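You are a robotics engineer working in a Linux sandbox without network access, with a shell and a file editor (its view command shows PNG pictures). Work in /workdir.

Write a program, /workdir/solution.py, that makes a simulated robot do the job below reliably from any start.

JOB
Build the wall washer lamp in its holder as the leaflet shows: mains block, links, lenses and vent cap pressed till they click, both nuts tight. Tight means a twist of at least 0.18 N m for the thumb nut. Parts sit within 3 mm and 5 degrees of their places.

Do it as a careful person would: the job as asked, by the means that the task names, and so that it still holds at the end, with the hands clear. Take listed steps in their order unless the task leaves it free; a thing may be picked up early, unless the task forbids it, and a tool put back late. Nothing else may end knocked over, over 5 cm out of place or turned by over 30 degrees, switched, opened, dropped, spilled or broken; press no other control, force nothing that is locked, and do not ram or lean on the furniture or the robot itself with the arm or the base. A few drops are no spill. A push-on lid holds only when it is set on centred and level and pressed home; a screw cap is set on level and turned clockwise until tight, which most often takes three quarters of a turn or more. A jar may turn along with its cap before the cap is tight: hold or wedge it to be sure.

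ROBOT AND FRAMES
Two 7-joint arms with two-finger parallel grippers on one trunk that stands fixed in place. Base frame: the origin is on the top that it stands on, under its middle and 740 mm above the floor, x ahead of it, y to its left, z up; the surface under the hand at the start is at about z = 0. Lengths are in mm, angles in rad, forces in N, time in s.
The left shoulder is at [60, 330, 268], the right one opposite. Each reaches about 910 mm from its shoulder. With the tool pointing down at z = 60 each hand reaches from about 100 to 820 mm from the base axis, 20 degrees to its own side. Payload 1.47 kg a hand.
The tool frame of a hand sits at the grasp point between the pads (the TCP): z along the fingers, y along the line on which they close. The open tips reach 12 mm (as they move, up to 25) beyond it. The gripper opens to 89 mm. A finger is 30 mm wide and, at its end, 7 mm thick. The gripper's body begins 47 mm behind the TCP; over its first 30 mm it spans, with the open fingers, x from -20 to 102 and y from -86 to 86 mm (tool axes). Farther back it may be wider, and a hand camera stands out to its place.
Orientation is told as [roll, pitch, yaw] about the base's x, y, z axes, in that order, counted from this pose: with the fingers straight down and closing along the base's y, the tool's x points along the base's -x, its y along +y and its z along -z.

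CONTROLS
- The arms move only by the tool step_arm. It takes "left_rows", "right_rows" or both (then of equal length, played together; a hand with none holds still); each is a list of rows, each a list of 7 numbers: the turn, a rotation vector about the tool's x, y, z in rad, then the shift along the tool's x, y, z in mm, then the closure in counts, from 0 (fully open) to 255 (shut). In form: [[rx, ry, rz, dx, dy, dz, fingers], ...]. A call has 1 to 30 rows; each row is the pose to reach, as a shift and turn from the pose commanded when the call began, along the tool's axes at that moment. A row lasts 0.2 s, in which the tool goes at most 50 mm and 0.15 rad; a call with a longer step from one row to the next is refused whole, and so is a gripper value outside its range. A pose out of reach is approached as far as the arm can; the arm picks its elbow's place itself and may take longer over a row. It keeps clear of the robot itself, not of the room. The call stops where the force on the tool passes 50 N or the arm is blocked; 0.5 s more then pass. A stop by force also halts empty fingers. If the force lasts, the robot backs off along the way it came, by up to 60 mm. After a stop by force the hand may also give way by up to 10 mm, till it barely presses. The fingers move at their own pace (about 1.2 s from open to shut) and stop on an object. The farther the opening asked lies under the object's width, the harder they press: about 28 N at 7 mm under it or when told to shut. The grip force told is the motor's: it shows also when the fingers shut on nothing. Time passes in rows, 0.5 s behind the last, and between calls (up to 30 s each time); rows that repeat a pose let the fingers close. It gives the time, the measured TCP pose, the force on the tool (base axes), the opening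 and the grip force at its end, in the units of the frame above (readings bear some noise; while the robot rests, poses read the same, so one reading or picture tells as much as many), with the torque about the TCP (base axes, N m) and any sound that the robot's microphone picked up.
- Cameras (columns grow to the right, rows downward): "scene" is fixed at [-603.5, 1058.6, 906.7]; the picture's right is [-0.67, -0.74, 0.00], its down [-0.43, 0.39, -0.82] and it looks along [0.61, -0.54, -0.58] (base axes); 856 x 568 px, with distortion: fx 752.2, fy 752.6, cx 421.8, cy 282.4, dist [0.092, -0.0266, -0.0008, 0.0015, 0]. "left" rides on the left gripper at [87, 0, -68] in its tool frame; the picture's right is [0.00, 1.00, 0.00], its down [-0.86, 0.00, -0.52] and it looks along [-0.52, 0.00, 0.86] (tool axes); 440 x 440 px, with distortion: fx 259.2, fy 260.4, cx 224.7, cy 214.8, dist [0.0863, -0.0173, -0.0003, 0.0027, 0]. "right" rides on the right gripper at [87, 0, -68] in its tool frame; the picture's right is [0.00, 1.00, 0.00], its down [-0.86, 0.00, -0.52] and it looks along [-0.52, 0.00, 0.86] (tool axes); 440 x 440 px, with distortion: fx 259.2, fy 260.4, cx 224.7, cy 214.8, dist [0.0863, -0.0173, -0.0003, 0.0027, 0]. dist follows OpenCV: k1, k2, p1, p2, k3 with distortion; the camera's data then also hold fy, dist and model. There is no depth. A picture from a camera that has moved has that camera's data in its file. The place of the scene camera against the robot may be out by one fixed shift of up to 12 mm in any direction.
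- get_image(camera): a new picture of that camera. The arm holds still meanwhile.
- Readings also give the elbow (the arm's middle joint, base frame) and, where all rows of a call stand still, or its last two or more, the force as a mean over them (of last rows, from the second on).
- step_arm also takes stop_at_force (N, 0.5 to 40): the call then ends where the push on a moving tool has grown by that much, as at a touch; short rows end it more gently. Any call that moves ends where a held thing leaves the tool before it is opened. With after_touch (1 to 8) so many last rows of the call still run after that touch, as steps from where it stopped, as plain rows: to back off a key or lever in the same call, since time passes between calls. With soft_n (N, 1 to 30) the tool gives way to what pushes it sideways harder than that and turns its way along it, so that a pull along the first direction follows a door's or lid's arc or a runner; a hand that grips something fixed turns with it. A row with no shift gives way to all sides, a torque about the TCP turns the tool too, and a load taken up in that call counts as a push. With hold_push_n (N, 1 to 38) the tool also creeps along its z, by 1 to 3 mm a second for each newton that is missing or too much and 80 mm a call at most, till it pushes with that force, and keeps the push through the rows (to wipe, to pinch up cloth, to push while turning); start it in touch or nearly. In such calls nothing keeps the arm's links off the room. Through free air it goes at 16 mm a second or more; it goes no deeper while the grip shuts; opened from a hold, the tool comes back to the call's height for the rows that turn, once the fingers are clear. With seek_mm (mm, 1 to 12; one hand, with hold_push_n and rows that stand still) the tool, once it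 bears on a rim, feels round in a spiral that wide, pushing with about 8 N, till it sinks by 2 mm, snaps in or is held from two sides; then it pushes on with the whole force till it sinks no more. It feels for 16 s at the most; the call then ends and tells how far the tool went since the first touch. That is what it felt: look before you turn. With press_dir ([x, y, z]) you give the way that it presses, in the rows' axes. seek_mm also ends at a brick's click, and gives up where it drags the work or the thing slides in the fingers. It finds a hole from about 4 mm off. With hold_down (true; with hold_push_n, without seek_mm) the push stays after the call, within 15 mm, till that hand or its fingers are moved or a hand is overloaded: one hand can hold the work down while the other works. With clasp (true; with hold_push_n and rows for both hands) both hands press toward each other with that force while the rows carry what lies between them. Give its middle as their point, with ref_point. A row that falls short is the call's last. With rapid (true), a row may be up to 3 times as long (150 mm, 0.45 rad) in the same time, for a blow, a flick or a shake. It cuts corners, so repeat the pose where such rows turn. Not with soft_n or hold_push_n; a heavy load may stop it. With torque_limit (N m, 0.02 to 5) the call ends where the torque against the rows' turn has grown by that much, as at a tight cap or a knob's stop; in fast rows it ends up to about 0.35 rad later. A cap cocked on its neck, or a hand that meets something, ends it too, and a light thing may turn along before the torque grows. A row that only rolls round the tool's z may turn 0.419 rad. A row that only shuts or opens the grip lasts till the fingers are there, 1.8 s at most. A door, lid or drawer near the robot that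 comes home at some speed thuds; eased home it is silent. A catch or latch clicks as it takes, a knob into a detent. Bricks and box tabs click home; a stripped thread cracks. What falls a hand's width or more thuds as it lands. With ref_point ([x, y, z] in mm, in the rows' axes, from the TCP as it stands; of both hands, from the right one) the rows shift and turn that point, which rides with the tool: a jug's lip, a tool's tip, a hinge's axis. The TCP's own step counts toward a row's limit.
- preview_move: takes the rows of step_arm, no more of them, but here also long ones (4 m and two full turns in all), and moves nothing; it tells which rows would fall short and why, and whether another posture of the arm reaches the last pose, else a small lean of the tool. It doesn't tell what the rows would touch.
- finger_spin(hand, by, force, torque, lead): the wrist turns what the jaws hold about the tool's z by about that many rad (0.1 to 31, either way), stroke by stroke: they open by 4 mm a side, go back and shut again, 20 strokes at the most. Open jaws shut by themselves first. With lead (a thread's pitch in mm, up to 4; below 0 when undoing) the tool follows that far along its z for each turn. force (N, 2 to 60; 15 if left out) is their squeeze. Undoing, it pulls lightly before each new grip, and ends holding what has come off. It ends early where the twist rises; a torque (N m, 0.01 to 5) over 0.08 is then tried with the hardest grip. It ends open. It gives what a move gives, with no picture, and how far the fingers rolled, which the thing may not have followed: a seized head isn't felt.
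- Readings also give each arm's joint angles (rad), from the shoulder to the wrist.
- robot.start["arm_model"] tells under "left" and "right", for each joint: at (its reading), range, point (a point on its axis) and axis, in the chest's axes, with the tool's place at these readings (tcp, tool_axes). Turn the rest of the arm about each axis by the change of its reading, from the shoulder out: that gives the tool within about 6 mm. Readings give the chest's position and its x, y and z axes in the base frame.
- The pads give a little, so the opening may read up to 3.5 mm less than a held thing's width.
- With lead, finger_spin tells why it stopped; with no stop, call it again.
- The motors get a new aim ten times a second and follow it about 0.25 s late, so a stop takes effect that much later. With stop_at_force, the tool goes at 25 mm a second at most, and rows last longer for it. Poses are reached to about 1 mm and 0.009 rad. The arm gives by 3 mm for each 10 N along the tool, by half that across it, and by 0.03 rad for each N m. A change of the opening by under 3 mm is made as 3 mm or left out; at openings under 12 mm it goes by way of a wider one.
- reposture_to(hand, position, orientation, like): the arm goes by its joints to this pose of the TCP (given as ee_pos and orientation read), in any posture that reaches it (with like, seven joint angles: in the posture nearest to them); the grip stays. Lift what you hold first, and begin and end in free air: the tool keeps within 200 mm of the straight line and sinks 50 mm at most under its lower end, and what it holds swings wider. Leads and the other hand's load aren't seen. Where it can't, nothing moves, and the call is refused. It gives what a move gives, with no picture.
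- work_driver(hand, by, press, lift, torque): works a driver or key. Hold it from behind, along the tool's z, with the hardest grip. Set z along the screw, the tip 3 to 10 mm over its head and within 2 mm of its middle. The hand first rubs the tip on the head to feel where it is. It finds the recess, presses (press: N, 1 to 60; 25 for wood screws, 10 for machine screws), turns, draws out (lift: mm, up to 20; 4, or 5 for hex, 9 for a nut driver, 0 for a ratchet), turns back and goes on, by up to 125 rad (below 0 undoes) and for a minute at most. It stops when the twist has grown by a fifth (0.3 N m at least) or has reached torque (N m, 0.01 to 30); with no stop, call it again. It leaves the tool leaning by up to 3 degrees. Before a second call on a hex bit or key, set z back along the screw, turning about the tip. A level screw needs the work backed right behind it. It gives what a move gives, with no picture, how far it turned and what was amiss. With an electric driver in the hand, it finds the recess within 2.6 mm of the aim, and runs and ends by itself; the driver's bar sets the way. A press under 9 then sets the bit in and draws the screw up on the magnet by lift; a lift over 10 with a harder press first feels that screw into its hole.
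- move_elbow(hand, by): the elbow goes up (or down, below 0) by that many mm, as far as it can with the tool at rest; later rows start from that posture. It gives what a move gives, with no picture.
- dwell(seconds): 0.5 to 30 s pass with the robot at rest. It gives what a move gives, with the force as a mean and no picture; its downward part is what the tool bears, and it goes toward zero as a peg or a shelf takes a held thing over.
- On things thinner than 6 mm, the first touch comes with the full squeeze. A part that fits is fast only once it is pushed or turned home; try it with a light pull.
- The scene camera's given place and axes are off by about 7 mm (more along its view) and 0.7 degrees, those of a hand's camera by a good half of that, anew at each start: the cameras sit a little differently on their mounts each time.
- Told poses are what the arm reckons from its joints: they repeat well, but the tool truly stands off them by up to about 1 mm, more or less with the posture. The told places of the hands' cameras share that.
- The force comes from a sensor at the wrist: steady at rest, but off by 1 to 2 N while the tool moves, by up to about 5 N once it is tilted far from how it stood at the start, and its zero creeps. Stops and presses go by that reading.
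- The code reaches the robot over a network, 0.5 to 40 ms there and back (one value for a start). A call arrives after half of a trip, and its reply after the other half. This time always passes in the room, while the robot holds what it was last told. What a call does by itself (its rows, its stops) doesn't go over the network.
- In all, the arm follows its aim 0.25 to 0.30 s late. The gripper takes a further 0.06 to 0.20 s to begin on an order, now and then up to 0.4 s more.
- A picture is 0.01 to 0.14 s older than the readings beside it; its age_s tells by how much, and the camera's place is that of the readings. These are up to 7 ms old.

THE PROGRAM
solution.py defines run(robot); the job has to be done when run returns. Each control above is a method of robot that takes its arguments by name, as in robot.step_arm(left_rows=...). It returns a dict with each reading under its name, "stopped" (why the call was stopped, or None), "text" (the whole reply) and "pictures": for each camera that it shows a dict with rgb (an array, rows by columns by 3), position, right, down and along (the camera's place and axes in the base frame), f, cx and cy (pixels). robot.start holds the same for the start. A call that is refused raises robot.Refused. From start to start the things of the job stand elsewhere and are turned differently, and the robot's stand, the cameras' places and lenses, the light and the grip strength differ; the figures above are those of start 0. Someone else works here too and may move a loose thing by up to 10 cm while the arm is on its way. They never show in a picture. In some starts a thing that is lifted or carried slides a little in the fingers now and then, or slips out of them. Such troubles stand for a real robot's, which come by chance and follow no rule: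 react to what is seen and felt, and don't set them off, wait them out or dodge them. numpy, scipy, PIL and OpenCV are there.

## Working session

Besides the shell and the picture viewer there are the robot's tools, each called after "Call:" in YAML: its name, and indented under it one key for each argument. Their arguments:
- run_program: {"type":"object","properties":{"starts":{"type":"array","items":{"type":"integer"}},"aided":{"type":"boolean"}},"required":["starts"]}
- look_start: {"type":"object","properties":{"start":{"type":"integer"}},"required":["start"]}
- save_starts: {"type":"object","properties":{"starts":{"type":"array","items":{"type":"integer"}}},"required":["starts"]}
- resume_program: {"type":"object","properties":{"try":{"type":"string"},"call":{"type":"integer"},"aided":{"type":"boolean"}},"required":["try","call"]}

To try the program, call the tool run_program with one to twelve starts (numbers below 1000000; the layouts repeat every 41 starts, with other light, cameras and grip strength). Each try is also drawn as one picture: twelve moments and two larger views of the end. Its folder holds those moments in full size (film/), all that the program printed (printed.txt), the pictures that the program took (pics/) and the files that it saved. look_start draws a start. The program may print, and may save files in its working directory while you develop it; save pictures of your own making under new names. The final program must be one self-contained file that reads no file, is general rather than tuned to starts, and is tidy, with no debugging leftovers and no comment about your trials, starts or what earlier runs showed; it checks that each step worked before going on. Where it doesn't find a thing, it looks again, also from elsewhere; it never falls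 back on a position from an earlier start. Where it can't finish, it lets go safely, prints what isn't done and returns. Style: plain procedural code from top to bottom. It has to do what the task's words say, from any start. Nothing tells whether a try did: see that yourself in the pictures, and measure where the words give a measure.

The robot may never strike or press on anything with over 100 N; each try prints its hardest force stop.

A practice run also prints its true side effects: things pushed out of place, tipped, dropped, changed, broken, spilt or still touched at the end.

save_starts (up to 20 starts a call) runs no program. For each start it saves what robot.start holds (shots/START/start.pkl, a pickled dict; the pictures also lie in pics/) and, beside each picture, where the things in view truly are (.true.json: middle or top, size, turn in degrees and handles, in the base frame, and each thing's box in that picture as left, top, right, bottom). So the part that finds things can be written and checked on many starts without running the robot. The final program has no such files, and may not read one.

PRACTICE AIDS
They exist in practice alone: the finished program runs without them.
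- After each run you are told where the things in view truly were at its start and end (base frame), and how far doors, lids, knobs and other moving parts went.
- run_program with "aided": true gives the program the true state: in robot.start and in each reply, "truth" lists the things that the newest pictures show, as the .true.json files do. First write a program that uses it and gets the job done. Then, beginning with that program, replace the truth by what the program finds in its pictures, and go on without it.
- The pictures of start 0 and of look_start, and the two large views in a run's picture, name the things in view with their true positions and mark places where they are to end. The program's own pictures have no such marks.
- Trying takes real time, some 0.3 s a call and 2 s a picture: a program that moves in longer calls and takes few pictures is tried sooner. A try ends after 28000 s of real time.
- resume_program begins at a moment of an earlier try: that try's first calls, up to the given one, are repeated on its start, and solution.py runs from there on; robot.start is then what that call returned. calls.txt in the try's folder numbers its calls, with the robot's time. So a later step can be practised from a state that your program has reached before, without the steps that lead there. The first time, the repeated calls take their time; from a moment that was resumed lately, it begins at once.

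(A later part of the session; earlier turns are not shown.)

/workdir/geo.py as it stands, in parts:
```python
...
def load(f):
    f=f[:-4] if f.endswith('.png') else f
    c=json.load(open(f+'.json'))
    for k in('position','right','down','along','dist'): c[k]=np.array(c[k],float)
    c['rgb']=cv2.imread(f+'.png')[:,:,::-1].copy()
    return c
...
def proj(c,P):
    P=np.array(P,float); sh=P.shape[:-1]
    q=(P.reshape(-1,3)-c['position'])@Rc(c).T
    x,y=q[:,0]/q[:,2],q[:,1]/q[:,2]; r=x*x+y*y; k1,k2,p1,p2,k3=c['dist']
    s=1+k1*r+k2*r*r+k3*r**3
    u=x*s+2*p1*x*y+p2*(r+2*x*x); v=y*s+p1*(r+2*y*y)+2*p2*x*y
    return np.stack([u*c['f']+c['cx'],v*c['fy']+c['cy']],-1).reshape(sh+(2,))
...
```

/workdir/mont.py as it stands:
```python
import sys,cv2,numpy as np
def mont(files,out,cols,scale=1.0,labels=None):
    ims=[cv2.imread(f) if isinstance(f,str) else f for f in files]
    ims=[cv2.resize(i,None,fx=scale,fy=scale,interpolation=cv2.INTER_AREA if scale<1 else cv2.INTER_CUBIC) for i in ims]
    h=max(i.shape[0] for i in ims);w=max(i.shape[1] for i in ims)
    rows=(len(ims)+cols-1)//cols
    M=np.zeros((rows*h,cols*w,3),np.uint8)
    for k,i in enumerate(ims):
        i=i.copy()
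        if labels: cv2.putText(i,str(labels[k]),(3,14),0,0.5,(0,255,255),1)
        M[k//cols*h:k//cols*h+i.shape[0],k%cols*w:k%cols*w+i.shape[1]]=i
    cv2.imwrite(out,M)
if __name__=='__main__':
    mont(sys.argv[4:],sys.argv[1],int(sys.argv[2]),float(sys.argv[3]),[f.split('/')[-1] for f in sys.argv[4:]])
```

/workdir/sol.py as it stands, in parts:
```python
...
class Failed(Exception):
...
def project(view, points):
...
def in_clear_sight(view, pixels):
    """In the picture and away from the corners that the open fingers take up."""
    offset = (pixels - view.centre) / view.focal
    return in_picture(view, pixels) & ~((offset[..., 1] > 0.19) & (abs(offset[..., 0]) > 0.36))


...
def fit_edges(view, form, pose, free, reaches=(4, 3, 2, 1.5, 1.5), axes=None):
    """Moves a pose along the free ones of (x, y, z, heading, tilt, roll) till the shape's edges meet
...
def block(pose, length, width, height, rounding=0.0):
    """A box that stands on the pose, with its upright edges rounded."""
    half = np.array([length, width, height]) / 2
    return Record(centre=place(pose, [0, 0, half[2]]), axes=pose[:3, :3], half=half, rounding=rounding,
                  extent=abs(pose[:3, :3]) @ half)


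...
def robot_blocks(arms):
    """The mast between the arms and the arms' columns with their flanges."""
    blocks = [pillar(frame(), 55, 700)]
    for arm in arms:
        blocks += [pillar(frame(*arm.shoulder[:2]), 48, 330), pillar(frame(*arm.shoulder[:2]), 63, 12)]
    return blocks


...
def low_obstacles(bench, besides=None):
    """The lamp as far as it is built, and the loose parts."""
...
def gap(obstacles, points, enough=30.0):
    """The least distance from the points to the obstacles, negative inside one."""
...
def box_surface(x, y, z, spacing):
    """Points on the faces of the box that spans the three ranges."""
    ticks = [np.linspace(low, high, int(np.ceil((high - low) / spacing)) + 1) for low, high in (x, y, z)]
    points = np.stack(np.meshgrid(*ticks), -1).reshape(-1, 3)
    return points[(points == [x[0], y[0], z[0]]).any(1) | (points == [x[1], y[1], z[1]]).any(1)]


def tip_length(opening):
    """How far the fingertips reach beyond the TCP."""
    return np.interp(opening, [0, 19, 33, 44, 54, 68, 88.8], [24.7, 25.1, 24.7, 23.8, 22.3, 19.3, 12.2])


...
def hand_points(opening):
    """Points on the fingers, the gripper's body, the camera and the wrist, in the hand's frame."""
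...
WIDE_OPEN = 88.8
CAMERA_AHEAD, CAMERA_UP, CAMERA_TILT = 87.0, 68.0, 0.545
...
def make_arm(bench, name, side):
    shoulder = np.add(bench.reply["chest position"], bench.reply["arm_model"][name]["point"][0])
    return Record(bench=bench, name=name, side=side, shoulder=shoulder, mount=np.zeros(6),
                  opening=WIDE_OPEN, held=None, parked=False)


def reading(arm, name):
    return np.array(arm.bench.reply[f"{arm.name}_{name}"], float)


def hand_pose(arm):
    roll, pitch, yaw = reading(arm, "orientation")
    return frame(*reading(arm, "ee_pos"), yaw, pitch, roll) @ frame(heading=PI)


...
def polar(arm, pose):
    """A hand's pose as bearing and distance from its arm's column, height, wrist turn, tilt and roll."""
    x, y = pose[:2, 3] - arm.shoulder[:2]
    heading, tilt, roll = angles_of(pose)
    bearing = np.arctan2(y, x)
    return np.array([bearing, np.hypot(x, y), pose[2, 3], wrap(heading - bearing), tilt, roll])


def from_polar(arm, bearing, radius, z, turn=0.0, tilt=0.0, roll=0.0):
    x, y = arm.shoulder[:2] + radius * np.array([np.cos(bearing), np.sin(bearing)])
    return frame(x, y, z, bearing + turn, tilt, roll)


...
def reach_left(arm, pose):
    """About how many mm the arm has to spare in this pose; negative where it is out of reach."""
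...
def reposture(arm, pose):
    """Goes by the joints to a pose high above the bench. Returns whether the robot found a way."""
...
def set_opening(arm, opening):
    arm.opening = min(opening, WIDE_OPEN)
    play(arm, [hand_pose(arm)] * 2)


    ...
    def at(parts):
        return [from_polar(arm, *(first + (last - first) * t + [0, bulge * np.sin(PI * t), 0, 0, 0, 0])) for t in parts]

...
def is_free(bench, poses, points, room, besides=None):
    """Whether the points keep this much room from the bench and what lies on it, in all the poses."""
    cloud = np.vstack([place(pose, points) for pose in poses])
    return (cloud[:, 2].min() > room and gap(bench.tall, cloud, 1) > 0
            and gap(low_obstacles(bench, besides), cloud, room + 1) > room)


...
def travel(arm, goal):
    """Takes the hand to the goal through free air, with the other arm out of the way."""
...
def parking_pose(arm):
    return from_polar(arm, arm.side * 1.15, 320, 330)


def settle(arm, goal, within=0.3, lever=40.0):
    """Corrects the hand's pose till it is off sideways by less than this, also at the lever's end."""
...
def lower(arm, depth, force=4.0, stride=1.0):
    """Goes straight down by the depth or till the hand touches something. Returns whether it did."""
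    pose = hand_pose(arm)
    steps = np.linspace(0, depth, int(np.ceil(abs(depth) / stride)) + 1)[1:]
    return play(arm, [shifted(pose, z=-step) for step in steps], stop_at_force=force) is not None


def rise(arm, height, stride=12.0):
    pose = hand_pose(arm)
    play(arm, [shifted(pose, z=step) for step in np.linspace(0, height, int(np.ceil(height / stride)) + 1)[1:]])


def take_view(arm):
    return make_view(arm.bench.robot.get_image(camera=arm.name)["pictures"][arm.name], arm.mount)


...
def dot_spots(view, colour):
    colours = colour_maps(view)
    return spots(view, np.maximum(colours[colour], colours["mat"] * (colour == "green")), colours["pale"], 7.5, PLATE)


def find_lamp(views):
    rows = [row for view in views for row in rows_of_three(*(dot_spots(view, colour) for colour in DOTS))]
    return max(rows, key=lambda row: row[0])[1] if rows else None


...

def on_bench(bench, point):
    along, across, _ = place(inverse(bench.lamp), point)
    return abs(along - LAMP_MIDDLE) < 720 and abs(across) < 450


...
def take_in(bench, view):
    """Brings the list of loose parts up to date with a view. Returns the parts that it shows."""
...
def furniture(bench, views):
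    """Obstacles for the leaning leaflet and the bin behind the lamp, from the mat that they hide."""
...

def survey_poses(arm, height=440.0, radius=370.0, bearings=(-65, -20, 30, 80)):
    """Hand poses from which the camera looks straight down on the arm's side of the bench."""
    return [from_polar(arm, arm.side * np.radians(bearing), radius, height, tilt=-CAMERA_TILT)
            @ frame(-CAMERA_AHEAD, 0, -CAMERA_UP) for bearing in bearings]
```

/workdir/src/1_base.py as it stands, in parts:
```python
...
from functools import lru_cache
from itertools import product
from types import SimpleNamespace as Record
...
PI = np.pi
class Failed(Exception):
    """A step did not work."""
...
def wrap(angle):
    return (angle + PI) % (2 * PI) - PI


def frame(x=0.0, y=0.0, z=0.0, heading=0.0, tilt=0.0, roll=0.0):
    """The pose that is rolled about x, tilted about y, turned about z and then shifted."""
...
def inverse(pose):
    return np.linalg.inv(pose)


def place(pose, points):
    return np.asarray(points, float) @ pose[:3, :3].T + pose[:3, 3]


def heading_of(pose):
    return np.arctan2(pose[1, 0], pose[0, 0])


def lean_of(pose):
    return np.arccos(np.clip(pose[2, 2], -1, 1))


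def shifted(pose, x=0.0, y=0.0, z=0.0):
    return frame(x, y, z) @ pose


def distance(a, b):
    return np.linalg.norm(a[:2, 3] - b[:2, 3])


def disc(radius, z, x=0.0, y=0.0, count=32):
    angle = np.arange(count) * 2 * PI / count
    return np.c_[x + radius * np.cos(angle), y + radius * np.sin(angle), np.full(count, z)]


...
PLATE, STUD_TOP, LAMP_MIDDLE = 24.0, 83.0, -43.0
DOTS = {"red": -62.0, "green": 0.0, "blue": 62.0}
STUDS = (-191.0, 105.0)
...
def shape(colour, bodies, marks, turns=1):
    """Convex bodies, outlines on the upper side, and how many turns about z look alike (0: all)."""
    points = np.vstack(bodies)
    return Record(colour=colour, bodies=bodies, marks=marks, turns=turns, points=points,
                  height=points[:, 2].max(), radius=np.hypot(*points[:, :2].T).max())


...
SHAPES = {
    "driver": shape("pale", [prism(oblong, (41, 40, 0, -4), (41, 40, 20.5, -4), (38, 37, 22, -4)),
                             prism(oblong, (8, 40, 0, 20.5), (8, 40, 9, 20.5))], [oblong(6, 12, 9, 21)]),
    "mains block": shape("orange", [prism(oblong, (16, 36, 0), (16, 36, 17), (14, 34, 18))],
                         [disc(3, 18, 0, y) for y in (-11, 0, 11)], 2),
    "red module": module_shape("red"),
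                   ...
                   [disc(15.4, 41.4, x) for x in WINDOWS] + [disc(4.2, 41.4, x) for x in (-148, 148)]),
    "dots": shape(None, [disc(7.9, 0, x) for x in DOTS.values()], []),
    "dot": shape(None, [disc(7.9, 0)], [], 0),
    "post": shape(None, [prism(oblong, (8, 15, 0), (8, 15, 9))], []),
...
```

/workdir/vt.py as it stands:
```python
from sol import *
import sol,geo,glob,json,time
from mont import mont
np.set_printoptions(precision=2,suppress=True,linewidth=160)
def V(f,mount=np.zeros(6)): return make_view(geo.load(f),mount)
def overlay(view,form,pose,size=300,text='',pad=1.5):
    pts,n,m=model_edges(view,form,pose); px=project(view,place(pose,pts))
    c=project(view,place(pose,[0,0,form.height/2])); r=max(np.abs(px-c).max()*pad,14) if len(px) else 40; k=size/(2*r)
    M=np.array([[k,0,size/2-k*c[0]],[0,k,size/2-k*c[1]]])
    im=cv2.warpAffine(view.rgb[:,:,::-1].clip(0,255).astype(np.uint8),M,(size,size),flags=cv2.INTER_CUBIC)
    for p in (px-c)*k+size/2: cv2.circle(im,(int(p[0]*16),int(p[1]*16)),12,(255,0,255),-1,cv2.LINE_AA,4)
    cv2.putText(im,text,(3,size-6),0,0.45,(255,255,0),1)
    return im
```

View /workdir/v/m.png

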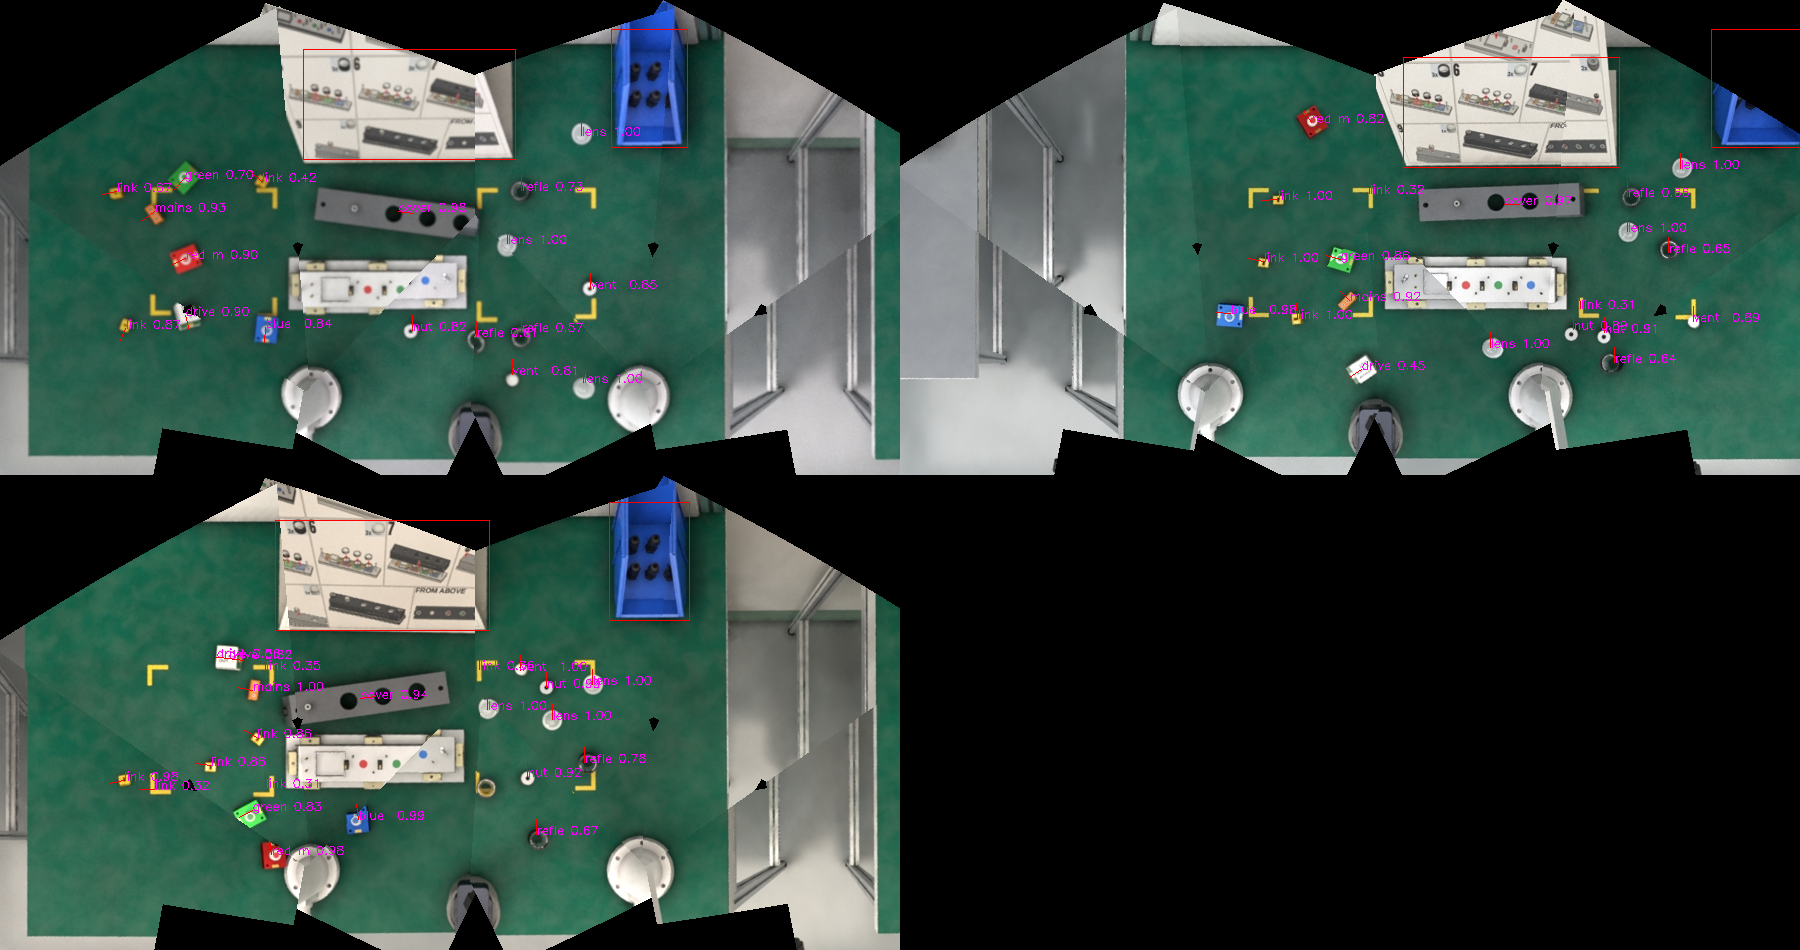

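```bash
cd /workdir && python3 - <<'EOF'
s=open('src/5_find.py').read()
s=s[:s.index('def survey_poses')].rstrip()+'\n'
open('src/5_find.py','w').write(s)
s=open('src/1_base.py').read()
s=s.replace('''    "dots": shape(None, [disc(7.9, 0, x) for x in DOTS.values()], []),\n''','''    "pins": shape(None, [disc(1.8, 7, 0, y) for y in (-11, 11)], []),\n''')
open('src/1_base.py','w').write(s)
EOF
cat > src/6_look.py <<'EOF'


# ---------------------------------------------------------------- looking around

def overhead_views(arm, bearings, radius, height):
    """Views straight down from places on a circle round the arm's column."""
    bench = arm.bench
    for bearing in bearings:
        camera = from_polar(arm, arm.side * np.radians(bearing), radius, height, tilt=-CAMERA_TILT)
        if bench.lamp is None or abs(place(inverse(bench.lamp), camera[:3, 3])[0] - LAMP_MIDDLE) < 680:
            travel(arm, camera @ frame(-CAMERA_AHEAD, 0, -CAMERA_UP))
            yield take_view(arm)


def viewpoint(arm, point, heading):
    """A free hand pose with this heading from which the camera looks down on the point from close by."""
    for back, height in sorted(product((68, 45, 20, -10, -40), (55, 80, 110, 150, 200)), key=lambda c: c[1] - 1.5 * c[0]):
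        pose = frame(*point, heading) @ frame(-back, 0, height)
        if reach_left(arm, pose) > 0 and is_free(arm.bench, [pose], hand_points(89), 12):
            return pose
    return None


def look_at(arm, point, heading):
    pose = viewpoint(arm, point, heading)
    if pose is None:
        raise Failed(f"the {arm.name} hand has no place to look from")
    arm.opening = WIDE_OPEN
    travel(arm, pose)
    return take_view(arm)


def measure(view, form, guess, spread=2.0):
    """Fits a shape that lies within a few mm of the guess, keeping its heading. Returns (merit, pose)."""
    fits = [fit_edges(view, form, shifted(guess, x, y), (0, 1), (3, 2, 1.5, 1.5))
            for x, y in spread * np.array([(0, 0), (1, 0), (-1, 0), (0, 1), (0, -1)])]
    return max(((0.6 * outline + 0.4 * marks - 0.02 * distance(pose, guess), pose) for pose, outline, marks in fits),
               key=lambda fit: fit[0])


def dot_sightings(view, lamp):
    """The pixels at which a view shows the coloured dots, with their places along the lamp."""
    found = []
    for colour, x in DOTS.items():
        expected = place(lamp, [x, 0, PLATE])
        near = [point for merit, point in dot_spots(view, colour) if merit > 0.4 and np.linalg.norm(point - expected) < 28]
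        if near:
            pose, outline, _ = fit_edges(view, SHAPES["dot"], frame(*near[0]), (0, 1))
            if outline > 0.7 and in_clear_sight(view, project(view, place(pose, disc(10, 0)))).all():
                found.append((view, x, project(view, pose[:3, 3])))
    return found


def calibrate(arm):
    """Finds how the camera truly sits on the hand, and where this arm reckons the lamp to be,
    from views of the dots with the hand turned several ways."""
    bench, found = arm.bench, []
    dots = [place(bench.lamp, [x, 0, PLATE]) for x in (0, DOTS["red"], DOTS["blue"])]
    for turn, back, height in ((0, -20, 190), (-1.9, -20, 190), (-1.9, 35, 85), (0, 35, 85), (1.9, 35, 85), (1.9, -20, 190)):
        poses = [frame(*dot, polar(arm, frame(*dot))[0] + turn * share) @ frame(-back, 0, height)
                 for share in (1, 0.8) for dot in dots]
        poses = [pose for pose in poses if reach_left(arm, pose) > 0 and is_free(bench, [pose], hand_points(89), 12)]
        if poses:
            travel(arm, poses[0])
            found += dot_sightings(take_view(arm), bench.lamp)
    if len({id(view) for view, _, _ in found}) < 4 or len({x for _, x, _ in found}) < 2:
        raise Failed(f"the {arm.name} camera does not see the lamp's dots")

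    def misses(values):
        lamp, errors = frame(*values[6:8], 0, values[8]), [values[:3] / 30, values[3:6] * 10]
        for view, x, pixel in found:
            view.pose = view.told @ frame(*values[:6])
            errors.append(project(view, place(lamp, [x, 0, PLATE])) - pixel)
        return np.concatenate(errors)

    fit = least_squares(misses, np.r_[arm.mount, bench.lamp[:2, 3], heading_of(bench.lamp)], x_scale="jac")
    fit = least_squares(misses, fit.x, x_scale="jac", loss="soft_l1", f_scale=0.5)
    note("calibrated", arm.name, len(found), fit.x[:3], np.degrees(fit.x[3:6]), fit.x[6:8], np.degrees(fit.x[8]), np.std(fit.fun[6:]), abs(fit.fun[6:]).max())  #dev
    arm.mount = fit.x[:6]
    arm.lamp = bench.lamp = frame(*fit.x[6:8], 0, fit.x[8])


def survey(bench):
    """Finds the lamp, the furniture and the loose parts, and calibrates both cameras."""
    for arm in bench.arms + bench.arms[:1]:
        if not arm.parked:
            arm.parked = reposture(arm, parking_pose(arm))
    views = []
    for radius, height in ((370, 440), (300, 400)):
        for arm in bench.arms:
            for bearing in (-75, -40, -5, 30, 65, 100):
                views += [(arm, view) for view in overhead_views(arm, [bearing], radius, height)]
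                if bench.lamp is None:
                    bench.lamp = find_lamp([views[-1][1]])
        if bench.lamp is not None:
            break
    else:
        raise Failed("the lamp's base is not to be seen")
    bench.tall = robot_blocks(bench.arms) + furniture(bench, [view for _, view in views])
    for arm in bench.arms[::-1]:
        calibrate(arm)
    for arm, view in views:
        view.pose = view.told @ frame(*arm.mount)
    bench.tall = robot_blocks(bench.arms) + furniture(bench, [view for _, view in views])
    for _, view in views:
        take_in(bench, view)
    note("loose", [(part.kind, part.pose[:2, 3].round(1).tolist(), round(float(part.merit), 2)) for part in bench.loose])  #dev


def of_kind(bench, kind):
    return [part for part in bench.loose if part.kind == kind]


def search(bench, kind, around=None):
    """Looks again, from other places than before, till a part of this kind shows up."""
    bench.searches += 1
    shift = 15 * (bench.searches % 2)
    places = [(arm, bearing + shift, radius, height) for radius, height in ((290, 330), (470, 400))
              for arm in bench.arms for bearing in range(-90, 110, 30)]
    if around is not None:
        places.sort(key=lambda at: distance(around, from_polar(at[0], at[0].side * np.radians(at[1]), at[2], 0)))
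    for arm, bearing, radius, height in places:
        if of_kind(bench, kind):
            return
        arm.opening = WIDE_OPEN
        for view in overhead_views(arm, [bearing], radius, height):
            take_in(bench, view)
    if not of_kind(bench, kind):
        raise Failed(f"no {kind} is to be seen")
EOF
cat > src/7_pick.py <<'EOF'


# ---------------------------------------------------------------- picking parts up

def handling(width, length, tips, offset, rim):
    """Its size between the fingers, and if taken crosswise; the height of the fingertips above its underside;
    the grip's place along it; and how high above its seat it stands when it misses the seat."""
    return Record(width=width, length=length, tips=tips, offset=offset, rim=rim)


MODULE = handling(42, 50, 2, 0, 11)
HANDLING = {"driver": handling(40, 49, 7, -4, 5), "mains block": handling(36, 16, 6, 0, 8),
            "red module": MODULE, "green module": MODULE, "blue module": MODULE,
            "link": handling(16, 20, 4, 4, 9.5), "reflector": handling(38, None, 6, 0, 5),
            "lens": handling(38, None, 5, 0, 4), "cover": handling(58, None, 16, 0, 21),
            "nut": handling(26, None, 5, 0, 18), "vent cap": handling(22, None, 3, 0, 9)}


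def like_poses(part):
    """The poses in which the part would look as it does."""
    turns = SHAPES[part.kind].turns
    if turns:
        return [part.pose @ frame(heading=2 * PI * k / turns) for k in range(turns)]
    return [frame(*part.pose[:3, 3], k * PI / 8) for k in range(16)]


def building_grips(kind):
    """The grips with which a part can be built in: (the hand's pose in the part's frame, width)."""
    how = HANDLING[kind]
    return [(frame(how.offset, 0, how.tips + tip_length(how.width), turn), how.width) for turn in (0, PI)]


def moving_grips(kind):
    """More grips, for moving a part to a better place: crosswise, off its middle, and with the hand leaning."""
    how, grips = HANDLING[kind], building_grips(kind)
    sides = [(0, how.width), (PI, how.width)] + ([(PI / 2, how.length), (-PI / 2, how.length)] if how.length else [])
    for (turn, width), tilt, out in product(sides, (0, 0.26, 0.4, 0.52), (0, 0.25)):
        corner = frame(heading=turn) @ frame(out * width * bool(how.length) + 15 - 23 * tilt, 0, max(how.tips - 10 * tilt - 1, 1.5), tilt=tilt)
        grips.append((corner @ frame(-15, 0, tip_length(width)), width))
    return grips


def finger_room(bench, part, grasp, width):
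    """The widest of a few openings with which the hand is clear of all else in this pose, or None."""
    for opening in (width + 16, width + 11, width + 7):
        cloud = place(grasp, hand_points(opening))
        if cloud[:, 2].min() > 0.5 and gap(bench.tall, cloud, 1) > 0 and gap(low_obstacles(bench, part), cloud, 4) > 2.5:
            return opening
    return None


def ease(arm, pose):
    """How easily the arm works in this pose; negative where it cannot."""
    spare = min(reach_left(arm, pose), reach_left(arm, shifted(pose, z=90)))
    return min(spare, 70) * (1 - 0.1 * abs(polar(arm, pose)[3]) - lean_of(pose))


def grasp_plans(bench, part, grips, seat=None):
    """The ways to take the part, easiest first; with a seat, those that can also set it there."""
    plans = []
    for arm, (grip, width) in product(bench.arms, grips):
        at_seat = 70 if seat is None else ease(arm, seat @ grip)
        for pose in like_poses(part) if at_seat > 0 else []:
            at_part = ease(arm, pose @ grip)
            if at_part > 0:
                plans.append(Record(arm=arm, part=part, pose=pose, grip=grip, width=width,
                                    ease=np.sqrt(at_part * at_seat) - 3 * arm.parked))
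    plans.sort(key=lambda plan: -plan.ease)
    tight = []
    for plan in plans:
        opening = finger_room(bench, part, plan.pose @ plan.grip, plan.width)
        if opening == plan.width + 16:
            yield plan
        elif opening:
            tight.append((opening - plan.width, plan))
    yield from (plan for _, plan in sorted(tight, key=lambda entry: -entry[0]))


def free_place(bench, plan, seat):
    """A pose on the mat at which the planned grip can put the part down, and from which it can be built in."""
    arm, part = plan.arm, plan.part
    body = SHAPES[part.kind].points
    body = box_surface(*zip(body.min(0) + [0, 0, 1], body.max(0)), 9)
    obstacles = bench.tall + low_obstacles(bench, part)
    places = [frame(x, y) for x in range(130, 520, 35) for y in range(-560, 561, 35)]
    places.sort(key=lambda spot: distance(spot, part.pose) + 0.5 * distance(spot, seat))
    for spot, turn in product(places, (0, 0.8, -0.8, 1.6, -1.6)):
        pose = spot @ frame(heading=polar(arm, spot)[0] + turn - heading_of(plan.grip))
        if not on_bench(bench, spot[:3, 3], 560) or ease(arm, pose @ plan.grip) < 12 or gap(obstacles, place(pose, body)) < 25:
            continue
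        there = Record(kind=part.kind, pose=pose)
        others = Record(**{**vars(bench), "loose": [other for other in bench.loose if other is not part]})
        onward = next(grasp_plans(others, there, building_grips(part.kind), seat), None)
        if onward and onward.ease > 25 and finger_room(bench, part, pose @ plan.grip, plan.width) == plan.width + 16:
            return pose
    return None


def look_closely(plan):
    """Measures the planned part from close by and brings the plan up to date."""
    arm, bench, kind = plan.arm, plan.arm.bench, plan.part.kind
    heading = heading_of(plan.pose @ plan.grip)
    ahead = frame(*plan.pose[:2, 3], SHAPES[kind].height, heading) @ frame(110 if kind == "cover" else 0)
    view = look_at(arm, ahead[:3, 3], heading)
    bench.loose = [part for part in bench.loose if part is not plan.part]
    seen = [part for part in take_in(bench, view) if part.kind == kind and distance(part.pose, plan.pose) < 25]
    note("looked", kind, plan.pose[:2, 3], [(part.pose[:2, 3], np.degrees(heading_of(part.pose)), part.merit) for part in seen], truth_near(plan.pose))  #dev
    if not seen:
        bench.lost = plan.pose
        raise Failed(f"the {kind} is not where it was")
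    plan.part = seen[0]
    turns = SHAPES[kind].turns
    twist = wrap((heading_of(seen[0].pose) - heading_of(plan.pose)) * turns) / max(turns, 1)
    plan.pose = frame(*seen[0].pose[:3, 3], heading_of(plan.pose) + twist)
    if abs(twist) > 0.3 or ease(arm, plan.pose @ plan.grip) < -4:
        raise Failed(f"the {kind} lies otherwise than it seemed")


def pose_in_hand(arm, view):
    """Fits the held part, which can only slide and turn between the pads. Returns (merit, its pose in the hand)."""
    hand, form = hand_pose(arm), SHAPES[arm.held.kind]
    pose, outline, marks = fit_edges(view, form, hand @ arm.held.in_hand, (0, 2, 4), axes=hand)
    return 0.6 * outline + 0.4 * marks, inverse(hand) @ pose


def pick(plan):
    """Takes the part from the mat and notes how it sits in the hand."""
    arm, bench, kind = plan.arm, plan.arm.bench, plan.part.kind
    look_closely(plan)
    form, grasp = SHAPES[kind], plan.pose @ plan.grip
    opening = finger_room(bench, plan.part, grasp, plan.width)
    if opening is None:
        raise Failed(f"no room for the fingers at the {kind}")
    arm.opening = opening
    over = form.height - place(grasp, hand_points(opening))[:, 2].min() + 13
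    travel(arm, shifted(grasp, z=over))
    pose, outline, _ = fit_edges(take_view(arm), form, plan.pose, (0, 1))
    note("pregrasp", pose[:2, 3] - plan.pose[:2, 3], outline, opening, over)  #dev
    if outline < 0.3 or distance(pose, plan.pose) > 3:
        raise Failed(f"the {kind} has been moved")
    settle(arm, shifted(grasp, z=over), 1.0)
    if lower(arm, hand_pose(arm)[2, 3] - grasp[2, 3], 5, 2.5) and hand_pose(arm)[2, 3] > grasp[2, 3] + 2:
        rise(arm, over)
        raise Failed(f"a finger came down on something at the {kind}")
    settle(arm, grasp, 0.6, 10)
    set_opening(arm, plan.width - 9)
    width = reading(arm, "grip_width")
    if not plan.width - 4 < width < plan.width + 2:
        set_opening(arm, opening)
        rise(arm, over)
        raise Failed(f"the fingers did not close on the {kind}")
    planned, found = inverse(plan.grip), inverse(hand_pose(arm)) @ plan.pose
    slack = found[:3, 3] - planned[:3, 3]
    arm.held = Record(kind=kind, width=width, in_hand=shifted(planned, slack[0], 0, slack[2]))
    bench.loose = [part for part in bench.loose if part is not plan.part]
    merit, seen = pose_in_hand(arm, take_view(arm))
    note("gripped", width, reading(arm, "finger_force"), slack, merit, seen[:3, 3] - arm.held.in_hand[:3, 3], np.degrees(lean_of(inverse(seen) @ arm.held.in_hand)), reading(arm, "joint angles"))  #dev


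def let_go(arm, height):
    """Opens the fingers a little and lifts them off the part. Returns the part as it is left."""
    held, arm.held = arm.held, None
    pose = hand_pose(arm) @ held.in_hand
    set_opening(arm, held.width + 9)
    rise(arm, height)
    return Record(kind=held.kind, pose=pose, merit=0.6, coarseness=1.0)


def put_down(arm, pose):
    """Sets the held part on the mat in this pose."""
    goal = pose @ inverse(arm.held.in_hand)
    travel(arm, shifted(goal, z=26))
    lower(arm, 32, 3, 1.5)
    part = let_go(arm, SHAPES[arm.held.kind].height + 14)
    part.pose = frame(*part.pose[:2, 3], 0, heading_of(part.pose))
    arm.bench.loose.append(part)


def move_to_better_place(bench, part, seat):
    for plan in islice(grasp_plans(bench, part, moving_grips(part.kind)), 6):
        pose = free_place(bench, plan, seat)
        if pose is not None:
            note("relay", plan.arm.name, plan.pose[:2, 3], pose[:2, 3], np.degrees(lean_of(plan.grip)), plan.width)  #dev
            pick(plan)
            put_down(plan.arm, pose)
            return
    raise Failed(f"the {part.kind} is out of reach")
EOF
cat > src/8_build.py <<'EOF'


# ---------------------------------------------------------------- building

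def step(kind, x, z, gauge, gauge_x, gauge_z, fastening=None):
    """A part, its seat along the lamp, the feature by which the seat is measured, and how it is made fast."""
    return Record(kind=kind, seat=frame(x, 0, z), gauge=gauge, gauge_at=frame(gauge_x, 0, gauge_z), fastening=fastening)


STEPS = [
    step("driver", -123, PLATE, "post", -93, PLATE),
    step("mains block", -167, PLATE, "pins", -167, PLATE, "press"),
    *(step(f"{colour} module", x, PLATE, "dot", x, PLATE) for colour, x in DOTS.items()),
    *(step("link", x - 31, 33, "post", x - 31, PLATE, "press") for x in DOTS.values()),
    *(step("reflector", x, 33, f"{colour} module", x, PLATE) for colour, x in DOTS.items()),
    *(step("lens", x, 49, "reflector", x, 33, "press") for x in DOTS.values()),
    step("cover", LAMP_MIDDLE, PLATE, "stud", STUDS[0], STUD_TOP),
    *(step("nut", x, 65.4, "stud", x, STUD_TOP, "screw") for x in STUDS),
    step("vent cap", -133, 65.4, "spigot", -133, 74.5, "press"),
]


def gauge(arm, feature, at, heading):
    """Measures a feature of the lamp, given in the lamp's frame. Returns its pose."""
    form, guess = SHAPES[feature], arm.lamp @ at
    view = look_at(arm, place(guess, [0, 0, form.height]), heading)
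    merit, pose = measure(view, form, guess)
    note("gauge", feature, merit, place(inverse(guess), pose[:3, 3]), truth_near(guess, "finned"))  #dev
    return pose if merit > 0.4 and distance(pose, guess) < 4 else guess


def find_seat(arm, step, heading):
    seat = gauge(arm, step.gauge, step.gauge_at, heading) @ inverse(step.gauge_at) @ step.seat
    if step.kind == "cover":
        first = place(seat, [STUDS[0] - LAMP_MIDDLE, 0, 0])
        second = gauge(arm, step.gauge, frame(STUDS[1], 0, STUD_TOP), heading)[:3, 3]
        seat = frame(*(first + second)[:2] / 2, PLATE, np.arctan2(*(second - first)[1::-1]))
    return seat


def feel_into_seat(arm, goal, rim):
    """Lowers the held part at places round the goal till it sinks past the rim. Returns how high it then stands."""
    lever = SHAPES[arm.held.kind].radius
    height = rim + 1.5
    for attempt in range(40):
        spread, angle = 0.45 * np.sqrt(attempt), 2.4 * attempt
        aim = shifted(goal, spread * np.cos(angle), spread * np.sin(angle), height)
        settle(arm, aim, 0.3, lever)
        lower(arm, hand_pose(arm)[2, 3] - goal[2, 3] + 4)
        height = hand_pose(arm)[2, 3] - goal[2, 3]
        note("poke", attempt, place(inverse(goal), hand_pose(arm)[:3, 3]), np.degrees(wrap(heading_of(hand_pose(arm)) - heading_of(goal))), reading(arm, "ft_force"), reading(arm, "moment"), arm.bench.heard)  #dev
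        if height < max(rim - 3, 2.2) or "snap" in arm.bench.heard:
            return height
        height += 2
        rise(arm, 2)
    raise Failed(f"the {arm.held.kind} does not go into its seat")


def press_home(arm):
    for force in (14, 24, 34):
        if "snap" not in arm.bench.heard:
            lower(arm, 14, force, 0.7)
            note("press", force, hand_pose(arm)[:3, 3], reading(arm, "ft_force"), arm.bench.heard)  #dev
    if "snap" not in arm.bench.heard:
        note("NO CLICK")  #dev


def screw_tight(arm):
    for _ in range(4):
        arm.bench.reply = arm.bench.robot.finger_spin(hand=arm.name, by=31, force=20, torque=0.3, lead=1.25)
        note("spin", hand_pose(arm)[:3, 3], arm.bench.reply["stopped"], arm.bench.reply["text"].split("chest axes")[1], truth_near(hand_pose(arm), "nut"))  #dev
        if "twist" in arm.bench.reply["text"]:
            break


def build_in(plan, step):
    arm, bench, form = plan.arm, plan.arm.bench, SHAPES[step.kind]
    seat = find_seat(arm, step, heading_of(arm.lamp @ plan.grip))
    pick(plan)
    goal, rim = seat @ inverse(arm.held.in_hand), HANDLING[step.kind].rim
    hover = 72 if step.kind == "cover" else max(32, rim + 12)
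    travel(arm, shifted(goal, z=hover))
    merit, seen = pose_in_hand(arm, take_view(arm))
    note("hover", merit, seen[:3, 3] - arm.held.in_hand[:3, 3], np.degrees(lean_of(inverse(seen) @ arm.held.in_hand)), reading(arm, "joint angles"), truth_near(seat, step.kind))  #dev
    bench.heard = ""
    settle(arm, shifted(goal, z=hover), 0.8, form.radius)
    lower(arm, hover - rim - 2, 4, 2)
    feel_into_seat(arm, goal, rim)
    if step.fastening == "press":
        press_home(arm)
    if step.fastening == "screw":
        screw_tight(arm)
    note("seated", place(inverse(goal), hand_pose(arm)[:3, 3]))  #dev
    part = let_go(arm, form.height + 20)
    part.pose = seat
    bench.built.append(part)
    pose, outline, marks = fit_edges(take_view(arm), form, seat, (0, 1))
    note("check", place(inverse(seat), pose[:3, 3]), outline, marks, truth_near(seat, step.kind))  #dev


def do_step(bench, step):
    seat = bench.lamp @ step.seat
    for _ in range(8):
        try:
            if not of_kind(bench, step.kind):
                search(bench, step.kind, bench.lost)
            parts = sorted(of_kind(bench, step.kind), key=lambda part: -part.merit)
            plan = next((plan for part in parts for plan in grasp_plans(bench, part, building_grips(step.kind), seat)), None)
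            if plan is None:
                move_to_better_place(bench, parts[0], seat)
            else:
                note("== plan", step.kind, plan.arm.name, plan.pose[:2, 3], round(plan.ease))  #dev
                build_in(plan, step)
                return
        except Failed as trouble:
            note("TROUBLE", trouble)  #dev
            if any(arm.held for arm in bench.arms):
                raise
    raise Failed(f"the {step.kind} could not be built in")


def run(robot):
    bench = Record(robot=robot, reply=robot.start, heard="", lamp=None, loose=[], built=[], lost=None, searches=0)
    bench.arms = [make_arm(bench, "left", 1), make_arm(bench, "right", -1)]
    bench.tall = robot_blocks(bench.arms)
    try:
        if not dev_resume(bench):  #dev
            survey(bench)
        for step in STEPS[len(bench.built):]:
            dev_checkpoint(bench)  #dev
            do_step(bench, step)
    except Failed as trouble:
        print(f"Not finished: {trouble}.")
EOF
sed -i 's/^from itertools import product/from itertools import islice, product/' src/1_base.py
python3 - <<'EOF'
s=open('/workdir/src/5_find.py').read()
s=s.replace('''def on_bench(bench, point):
    along, across, _ = place(inverse(bench.lamp), point)
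    return abs(along - LAMP_MIDDLE) < 720''','''def on_bench(bench, point, within=720):
    along, across, _ = place(inverse(bench.lamp), point)
    return abs(along - LAMP_MIDDLE) < within''')
open('/workdir/src/5_find.py','w').write(s)
EOF
cat > dev.py <<'EOF'


# ---- dev hooks
import os, pickle, time, traceback, glob
np.set_printoptions(precision=2, suppress=True, linewidth=250)
DEV = Record(calls=0, truth=[], t=0.0, t0=time.time())
def fmt(a):
    if isinstance(a, (float, np.floating)): return "%.2f" % a
    if isinstance(a, (list, tuple)): return "(" + " ".join(fmt(x) for x in a) + ")"
    return str(a)
def note(*a):
    with open("log.txt", "a") as f: print("%d %.0f" % (DEV.calls, DEV.t), *map(fmt, a), file=f)
def truth_near(pose, name=""):
    key = name.split()[-1] if name else ""
    key = {"block": "mains"}.get(key, key)
    T = [t for t in DEV.truth if key in t["name"]]
    if not T: return ""
    t = min(T, key=lambda t: np.hypot(*(np.array(t["centre"][:2]) - pose[:2, 3])))
    return "| T %s %s yaw %s tilt %s z %s" % (t["name"], t["centre"][:2], t["yaw"], t["tilt"], t["foot_top_z"])
class Spy:
    def __init__(s, r): s.r = r; s.start = r.start; s.Refused = r.Refused
    def __getattr__(s, n):
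        f = getattr(s.r, n)
        def g(**k):
            DEV.calls += 1
            r = f(**k)
            DEV.t = r.get("t", DEV.t)
            if n == "get_image":
                DEV.truth = r.get("truth", [])
                if DEV.truth:
                    with open("truth.txt", "a") as o: print(repr((DEV.calls, DEV.truth)), file=o)
            h = [l for l in r["text"].splitlines() if l.startswith("heard") and "snap" not in l]
            if h or (r.get("stopped") and "as much as was asked" not in r["stopped"]): note("!!", n, h, r.get("stopped"))
            return r
        return g
def dev_checkpoint(bench):
    keep = {k: v for k, v in vars(bench).items() if k not in ("robot", "reply", "arms")}
    keep["arms_"] = [{k: v for k, v in vars(a).items() if k != "bench"} for a in bench.arms]
    pickle.dump((DEV.calls, keep), open("state_%02d.pkl" % len(bench.built), "wb"))
    note("checkpoint", len(bench.built), "real", round(time.time() - DEV.t0))
def dev_resume(bench):
    if not RESUME: return False
    DEV.calls, keep = pickle.load(open(RESUME, "rb"))
    for a, d in zip(bench.arms, keep.pop("arms_")): vars(a).update(d)
    vars(bench).update(keep)
    return True
_run = run
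def run(robot):
    spy = Spy(robot)
    if "arm_model" not in spy.start: spy.start = dict(spy.start, arm_model={s: {"point": [[60, y, 0]]} for s, y in (("left", 330), ("right", -330))})
    try: _run(spy)
    except Exception:
        note(traceback.format_exc()); print(traceback.format_exc()[-600:])
    note("end real", round(time.time() - DEV.t0))
EOF
cat > build.sh <<'EOF'
#!/bin/bash
# ./build.sh            dev build      ./build.sh resume STATE.pkl      ./build.sh final
cd /workdir
if [ "$1" = final ]; then
  cat src/*.py | sed -e '/if not dev_resume(bench):/{n;s/^    //}' | grep -v '#dev$' > solution.py
else
  cat src/*.py dev.py > solution.py
  if [ "$1" = resume ]; then echo "RESUME = '/workdir/$2'" >> solution.py; python3 -c "import pickle;print('call',pickle.load(open('$2','rb'))[0])"; else echo "RESUME = None" >> solution.py; fi
  cp solution.py sol.py
fi
python3 -c "import ast;ast.parse(open('solution.py').read())"
EOF
./build.sh; cat > t4.py <<'EOF'
# offline planning over the saved layouts
from vt import *
import sys,pickle
sol.note=lambda *a:None
NAME={'led driver':'driver','led module':'red module','mains block':'mains block','bridge link':'link','reflector':'reflector','collimator lens':'lens','thumb nut':'nut','vent cap':'vent cap','lamp cover':'cover'}
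def layout(n):
    T={}
    for f in glob.glob('shots/%d/pics/*.true.json'%n):
        for t in json.load(open(f))['things']: T[(t['name'],tuple(t['centre']))]=t
    return list(T.values())
for n in map(int,sys.argv[1:]) if sys.argv[1:] else range(40):
    T=layout(n); base=[t for t in T if 'finned' in t['name']]; cov=[t for t in T if 'cover' in t['name']]
    cy=base[0]['centre'][1] if base else round(cov[0]['centre'][1]/100)*100 if cov else None
    if cy is None: print(n,'no base'); continue
    b=Record(reply=pickle.load(open('shots/%d/start.pkl'%n,'rb')),lamp=frame(285,cy-43,0,-PI/2),built=[])
    b.arms=[make_arm(b,'left',1),make_arm(b,'right',-1)]
    b.tall=robot_blocks(b.arms)+[block(frame(522,cy)@frame(tilt=0.45)@frame(100,0,-60),200,430,380)]
    b.loose=[Record(kind=NAME[t['name']],pose=frame(*t['centre'][:2],0,np.radians(t['yaw']))) for t in T if t['name'] in NAME]
    out=[];t0=time.time();tally=0
    for s in STEPS:
        k='red module' if 'module' in s.kind else s.kind; ps=of_kind(b,k); seat=b.lamp@s.seat
        if not ps: continue
        plan=next((p for part in ps for p in grasp_plans(b,part,building_grips(k),seat)),None)
        part=plan.part if plan else ps[0]
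        if plan is None:
            r=None
            for plan in islice(grasp_plans(b,part,moving_grips(k)),6):
                r=free_place(b,plan,seat)
                if r is not None: break
            out.append('%s%s:'%(k,part.pose[:2,3].astype(int))+('FAIL' if r is None else '%s t%d w%d->%s'%(plan.arm.name[0],np.degrees(lean_of(plan.grip)),plan.width,r[:2,3].astype(int))))
        if plan and viewpoint(plan.arm,place(plan.pose,[0,0,SHAPES[k].height]),heading_of(plan.pose@plan.grip)) is None: out.append('NOVIEW '+k)
        b.loose=[p for p in b.loose if p is not part]
    print(n,cy,len(T),'%.1fs'%(time.time()-t0),'; '.join(out))
EOF
python3 t4.py
```

```text
0 200 16 0.1s red module[195 427]:l t29 w42->[270 455]
1 0 16 0.3s driver[193 447]:l t22 w49->[200 350]; link[350 179]:FAIL
2 300 16 0.1s red module[157 497]:l t14 w50->[200 525]
3 0 16 0.1s 
4 100 16 0.3s mains block[549 386]:l t0 w16->[515 385]; link[113 264]:l t29 w16->[130 210]; lens[ 617 -159]:r t14 w38->[ 515 -175]
5 300 16 0.2s driver[123 521]:l t22 w49->[165 560]; link[ 98 459]:l t29 w16->[200 350]
6 100 16 0.2s driver[142 233]:r t0 w49->[165 245]; reflector[ 548 -139]:r t14 w38->[ 480 -140]
7 300 16 0.1s link[123 441]:l t29 w20->[200 350]
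8 100 16 0.1s link[ 69 196]:r t0 w20->[130 175]
9 100 16 0.1s link[131 207]:r t0 w20->[130 210]
10 200 16 0.4s link[307 357]:FAIL; lens[  75 -223]:l t14 w38->[ 130 -210]; lens[  2 101]:r t14 w38->[130 105]
11 -100 16 0.1s 
12 300 16 0.3s driver[176 452]:l t29 w49->[235 525]; red module[597 545]:l t14 w42->[480 560]; red module[306 435]:FAIL; red module[ 47 537]:l t14 w50->[130 560]
13 0 16 0.2s red module[224 180]:r t0 w50->[200 210]; cover[366  19]:FAIL
14 0 16 0.1s 
15 -100 16 0.2s red module[104  43]:r t0 w42->[130  35]; red module[ 39 235]:FAIL; nut[ 201 -387]:r t29 w26->[ 200 -350]
16 0 16 0.1s driver[150 253]:r t14 w49->[130 210]
17 300 16 0.2s lens[ 63 225]:r t22 w38->[130 210]
18 0 16 0.7s red module[164 411]:l t29 w50->[200 350]; reflector[ 91 -60]:l t14 w38->[130 -70]; reflector[ 204 -380]:r t29 w38->[ 200 -350]; nut[ 285 -125]:FAIL
19 300 16 0.2s driver[ 43 508]:l t22 w49->[235 525]; link[147 364]:FAIL
20 -200 16 0.4s reflector[ 164 -495]:r t22 w38->[ 270 -490]
21 100 16 0.1s driver[184 445]:l t22 w49->[270 455]; mains block[231 373]:l t22 w16->[235 350]
22 -200 16 0.2s lens[ 252 -408]:r t29 w38->[ 270 -455]
23 300 16 0.5s driver[352 422]:l t0 w40->[410 490]; mains block[314 500]:FAIL; red module[ 72 512]:l t22 w42->[130 560]; link[206 412]:l t22 w20->[200 350]; lens[ 71 -67]:l t14 w38->[130 -35]
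24 -100 16 0.9s red module[162 359]:l t29 w50->[200 350]; reflector[  72 -227]:l t22 w38->[ 130 -210]; lens[ 228 -397]:r t22 w38->[ 235 -350]; cover[371 -77]:FAIL; nut[ 185 -459]:r t22 w26->[ 200 -350]; nut[ 317 -291]:FAIL
25 -300 16 0.4s driver[111  28]:r t0 w49->[130   0]; reflector[ 126 -476]:r t29 w38->[ 200 -525]; nut[ 184 -457]:r t22 w26->[ 200 -525]
26 100 16 0.4s red module[135 498]:l t22 w42->[200 525]; lens[523  12]:FAIL
27 300 16 0.7s mains block[137 248]:r t0 w36->[200 105]; red module[514 487]:FAIL; link[169 465]:l t22 w16->[200 350]; reflector[  17 -231]:l t14 w38->[ 130 -175]; lens[99 35]:r t14 w38->[130  35]; cover[352 261]:FAIL
28 100 16 0.1s link[188 431]:l t22 w20->[200 350]
29 -200 16 0.2s red module[88 93]:r t0 w50->[130  70]; red module[ 115 -219]:l t0 w42->[ 130 -210]; nut[ 236 -440]:r t14 w26->[ 270 -420]
30 0 16 0.2s driver[227 412]:l t22 w49->[200 350]; lens[ 219 -411]:r t22 w38->[ 235 -350]
31 300 16 0.2s driver[570 572]:l t0 w40->[410 525]; mains block[ 93 525]:l t22 w16->[130 560]; red module[157 400]:FAIL; link[156 508]:l t22 w20->[200 525]
32 100 16 0.2s lens[93 21]:r t14 w38->[130  35]
33 0 16 0.1s red module[545 221]:FAIL
34 100 16 0.3s driver[204 451]:l t22 w49->[270 420]; red module[103  41]:r t0 w42->[130  35]; lens[ 148 -284]:l t14 w38->[ 165 -280]; cover[376  63]:FAIL
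35 100 16 0.3s red module[262 308]:r t0 w50->[200 315]; nut[95  4]:l t14 w26->[130   0]
36 0 16 0.2s lens[ 87 -74]:l t14 w38->[130 -70]
37 200 16 0.2s red module[ 95 416]:l t29 w50->[165 245]; red module[181 454]:l t22 w50->[270 455]
38 100 16 0.1s link[221 403]:l t22 w16->[235 350]
39 0 16 0.2s mains block[179 358]:l t29 w16->[200 245]; nut[ 253 -394]:r t14 w26->[ 235 -350]
```

```bash
cd /workdir && cat > t5.py <<'EOF'
from vt import *
import sys,mos
ims=[]
for n in sys.argv[1:]:
    cs=[geo.load(f) for f in sorted(glob.glob('shots/%s/pics/*.png'%n))]
    sc=[c for c in cs if c['rgb'].shape[1]>500][0]
    X,Y=np.meshgrid(np.arange(650,0,-1.5),np.arange(700,-500,-1.5),indexing='ij')
    uv=geo.proj(sc,np.dstack([X,Y,np.full(X.shape,15.)])).astype(np.float32)
    im=cv2.remap(sc['rgb'],uv[...,0],uv[...,1],cv2.INTER_LINEAR)[:,:,::-1].copy()
    for y in range(-400,700,100): cv2.putText(im,str(y),(int((700-y)/1.5),12),0,0.4,(0,255,255)); cv2.line(im,(int((700-y)/1.5),0),(int((700-y)/1.5),20),(0,255,255))
    cv2.line(im,(0,int(365/1.5)),(800,int(365/1.5)),(0,0,255))
    ims.append(im)
mont(ims,'v/m.png',2,labels=sys.argv[1:])
EOF
python3 t5.py 27 13 24 34 12 23; python3 - <<'EOF'
import json,glob
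for n in range(40):
    T={(t['name'],tuple(t['centre'])):t for f in glob.glob('/workdir/shots/%d/pics/*.true.json'%n) for t in json.load(open(f))['things']}.values()
    print(n,[(t['name'][:4],t['centre'][:2],t['yaw']) for t in T if 'lamp' in t['name']],end='; ')
EOF
```

```text
0 [('lamp', [426.0, 157.0], -98.0)]; 1 [('lamp', [434.0, 46.0], 94.0)]; 2 [('lamp', [448.0, 278.0], -83.0)]; 3 [('lamp', [427.0, -19.0], -89.0)]; 4 [('lamp', [428.0, 133.0], -77.0)]; 5 [('lamp', [420.0, 322.0], -78.0)]; 6 [('lamp', [405.0, 92.0], -83.0)]; 7 [('lamp', [432.0, 328.0], -79.0)]; 8 [('lamp', [410.0, 138.0], -82.0)]; 9 [('lamp', [406.0, 125.0], -75.0)]; 10 [('lamp', [384.0, 232.0], 85.0)]; 11 [('lamp', [397.0, -104.0], -91.0)]; 12 [('lamp', [429.0, 278.0], -104.0)]; 13 [('lamp', [366.0, 19.0], -83.0)]; 14 [('lamp', [441.0, -3.0], -85.0)]; 15 [('lamp', [383.0, -85.0], -95.0)]; 16 [('lamp', [447.0, -10.0], -93.0)]; 17 [('lamp', [433.0, 282.0], -90.0)]; 18 [('lamp', [431.0, 38.0], -86.0)]; 19 [('lamp', [449.0, 312.0], -83.0)]; 20 [('lamp', [423.0, -190.0], -85.0)]; 21 [('lamp', [438.0, 100.0], -85.0)]; 22 [('lamp', [437.0, -164.0], 86.0)]; 23 [('lamp', [448.0, 268.0], -93.0)]; 24 [('lamp', [371.0, -77.0], -106.0)]; 25 [('lamp', [442.0, -253.0], -88.0)]; 26 [('lamp', [417.0, 126.0], -97.0)]; 27 [('lamp', [352.0, 261.0], -82.0)]; 28 [('lamp', [430.0, 122.0], -80.0)]; 29 [('lamp', [417.0, -160.0], -92.0)]; 30 [('lamp', [425.0, 21.0], -78.0)]; 31 [('lamp', [421.0, 303.0], -86.0)]; 32 [('lamp', [423.0, 87.0], -91.0)]; 33 [('lamp', [434.0, 34.0], -89.0)]; 34 [('lamp', [376.0, 63.0], 78.0)]; 35 [('lamp', [385.0, 76.0], 85.0)]; 36 [('lamp', [425.0, 4.0], -97.0)]; 37 [('lamp', [405.0, 230.0], -82.0)]; 38 [('lamp', [429.0, 96.0], -81.0)]; 39 [('lamp', [415.0, 9.0], 82.0)]; 
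```

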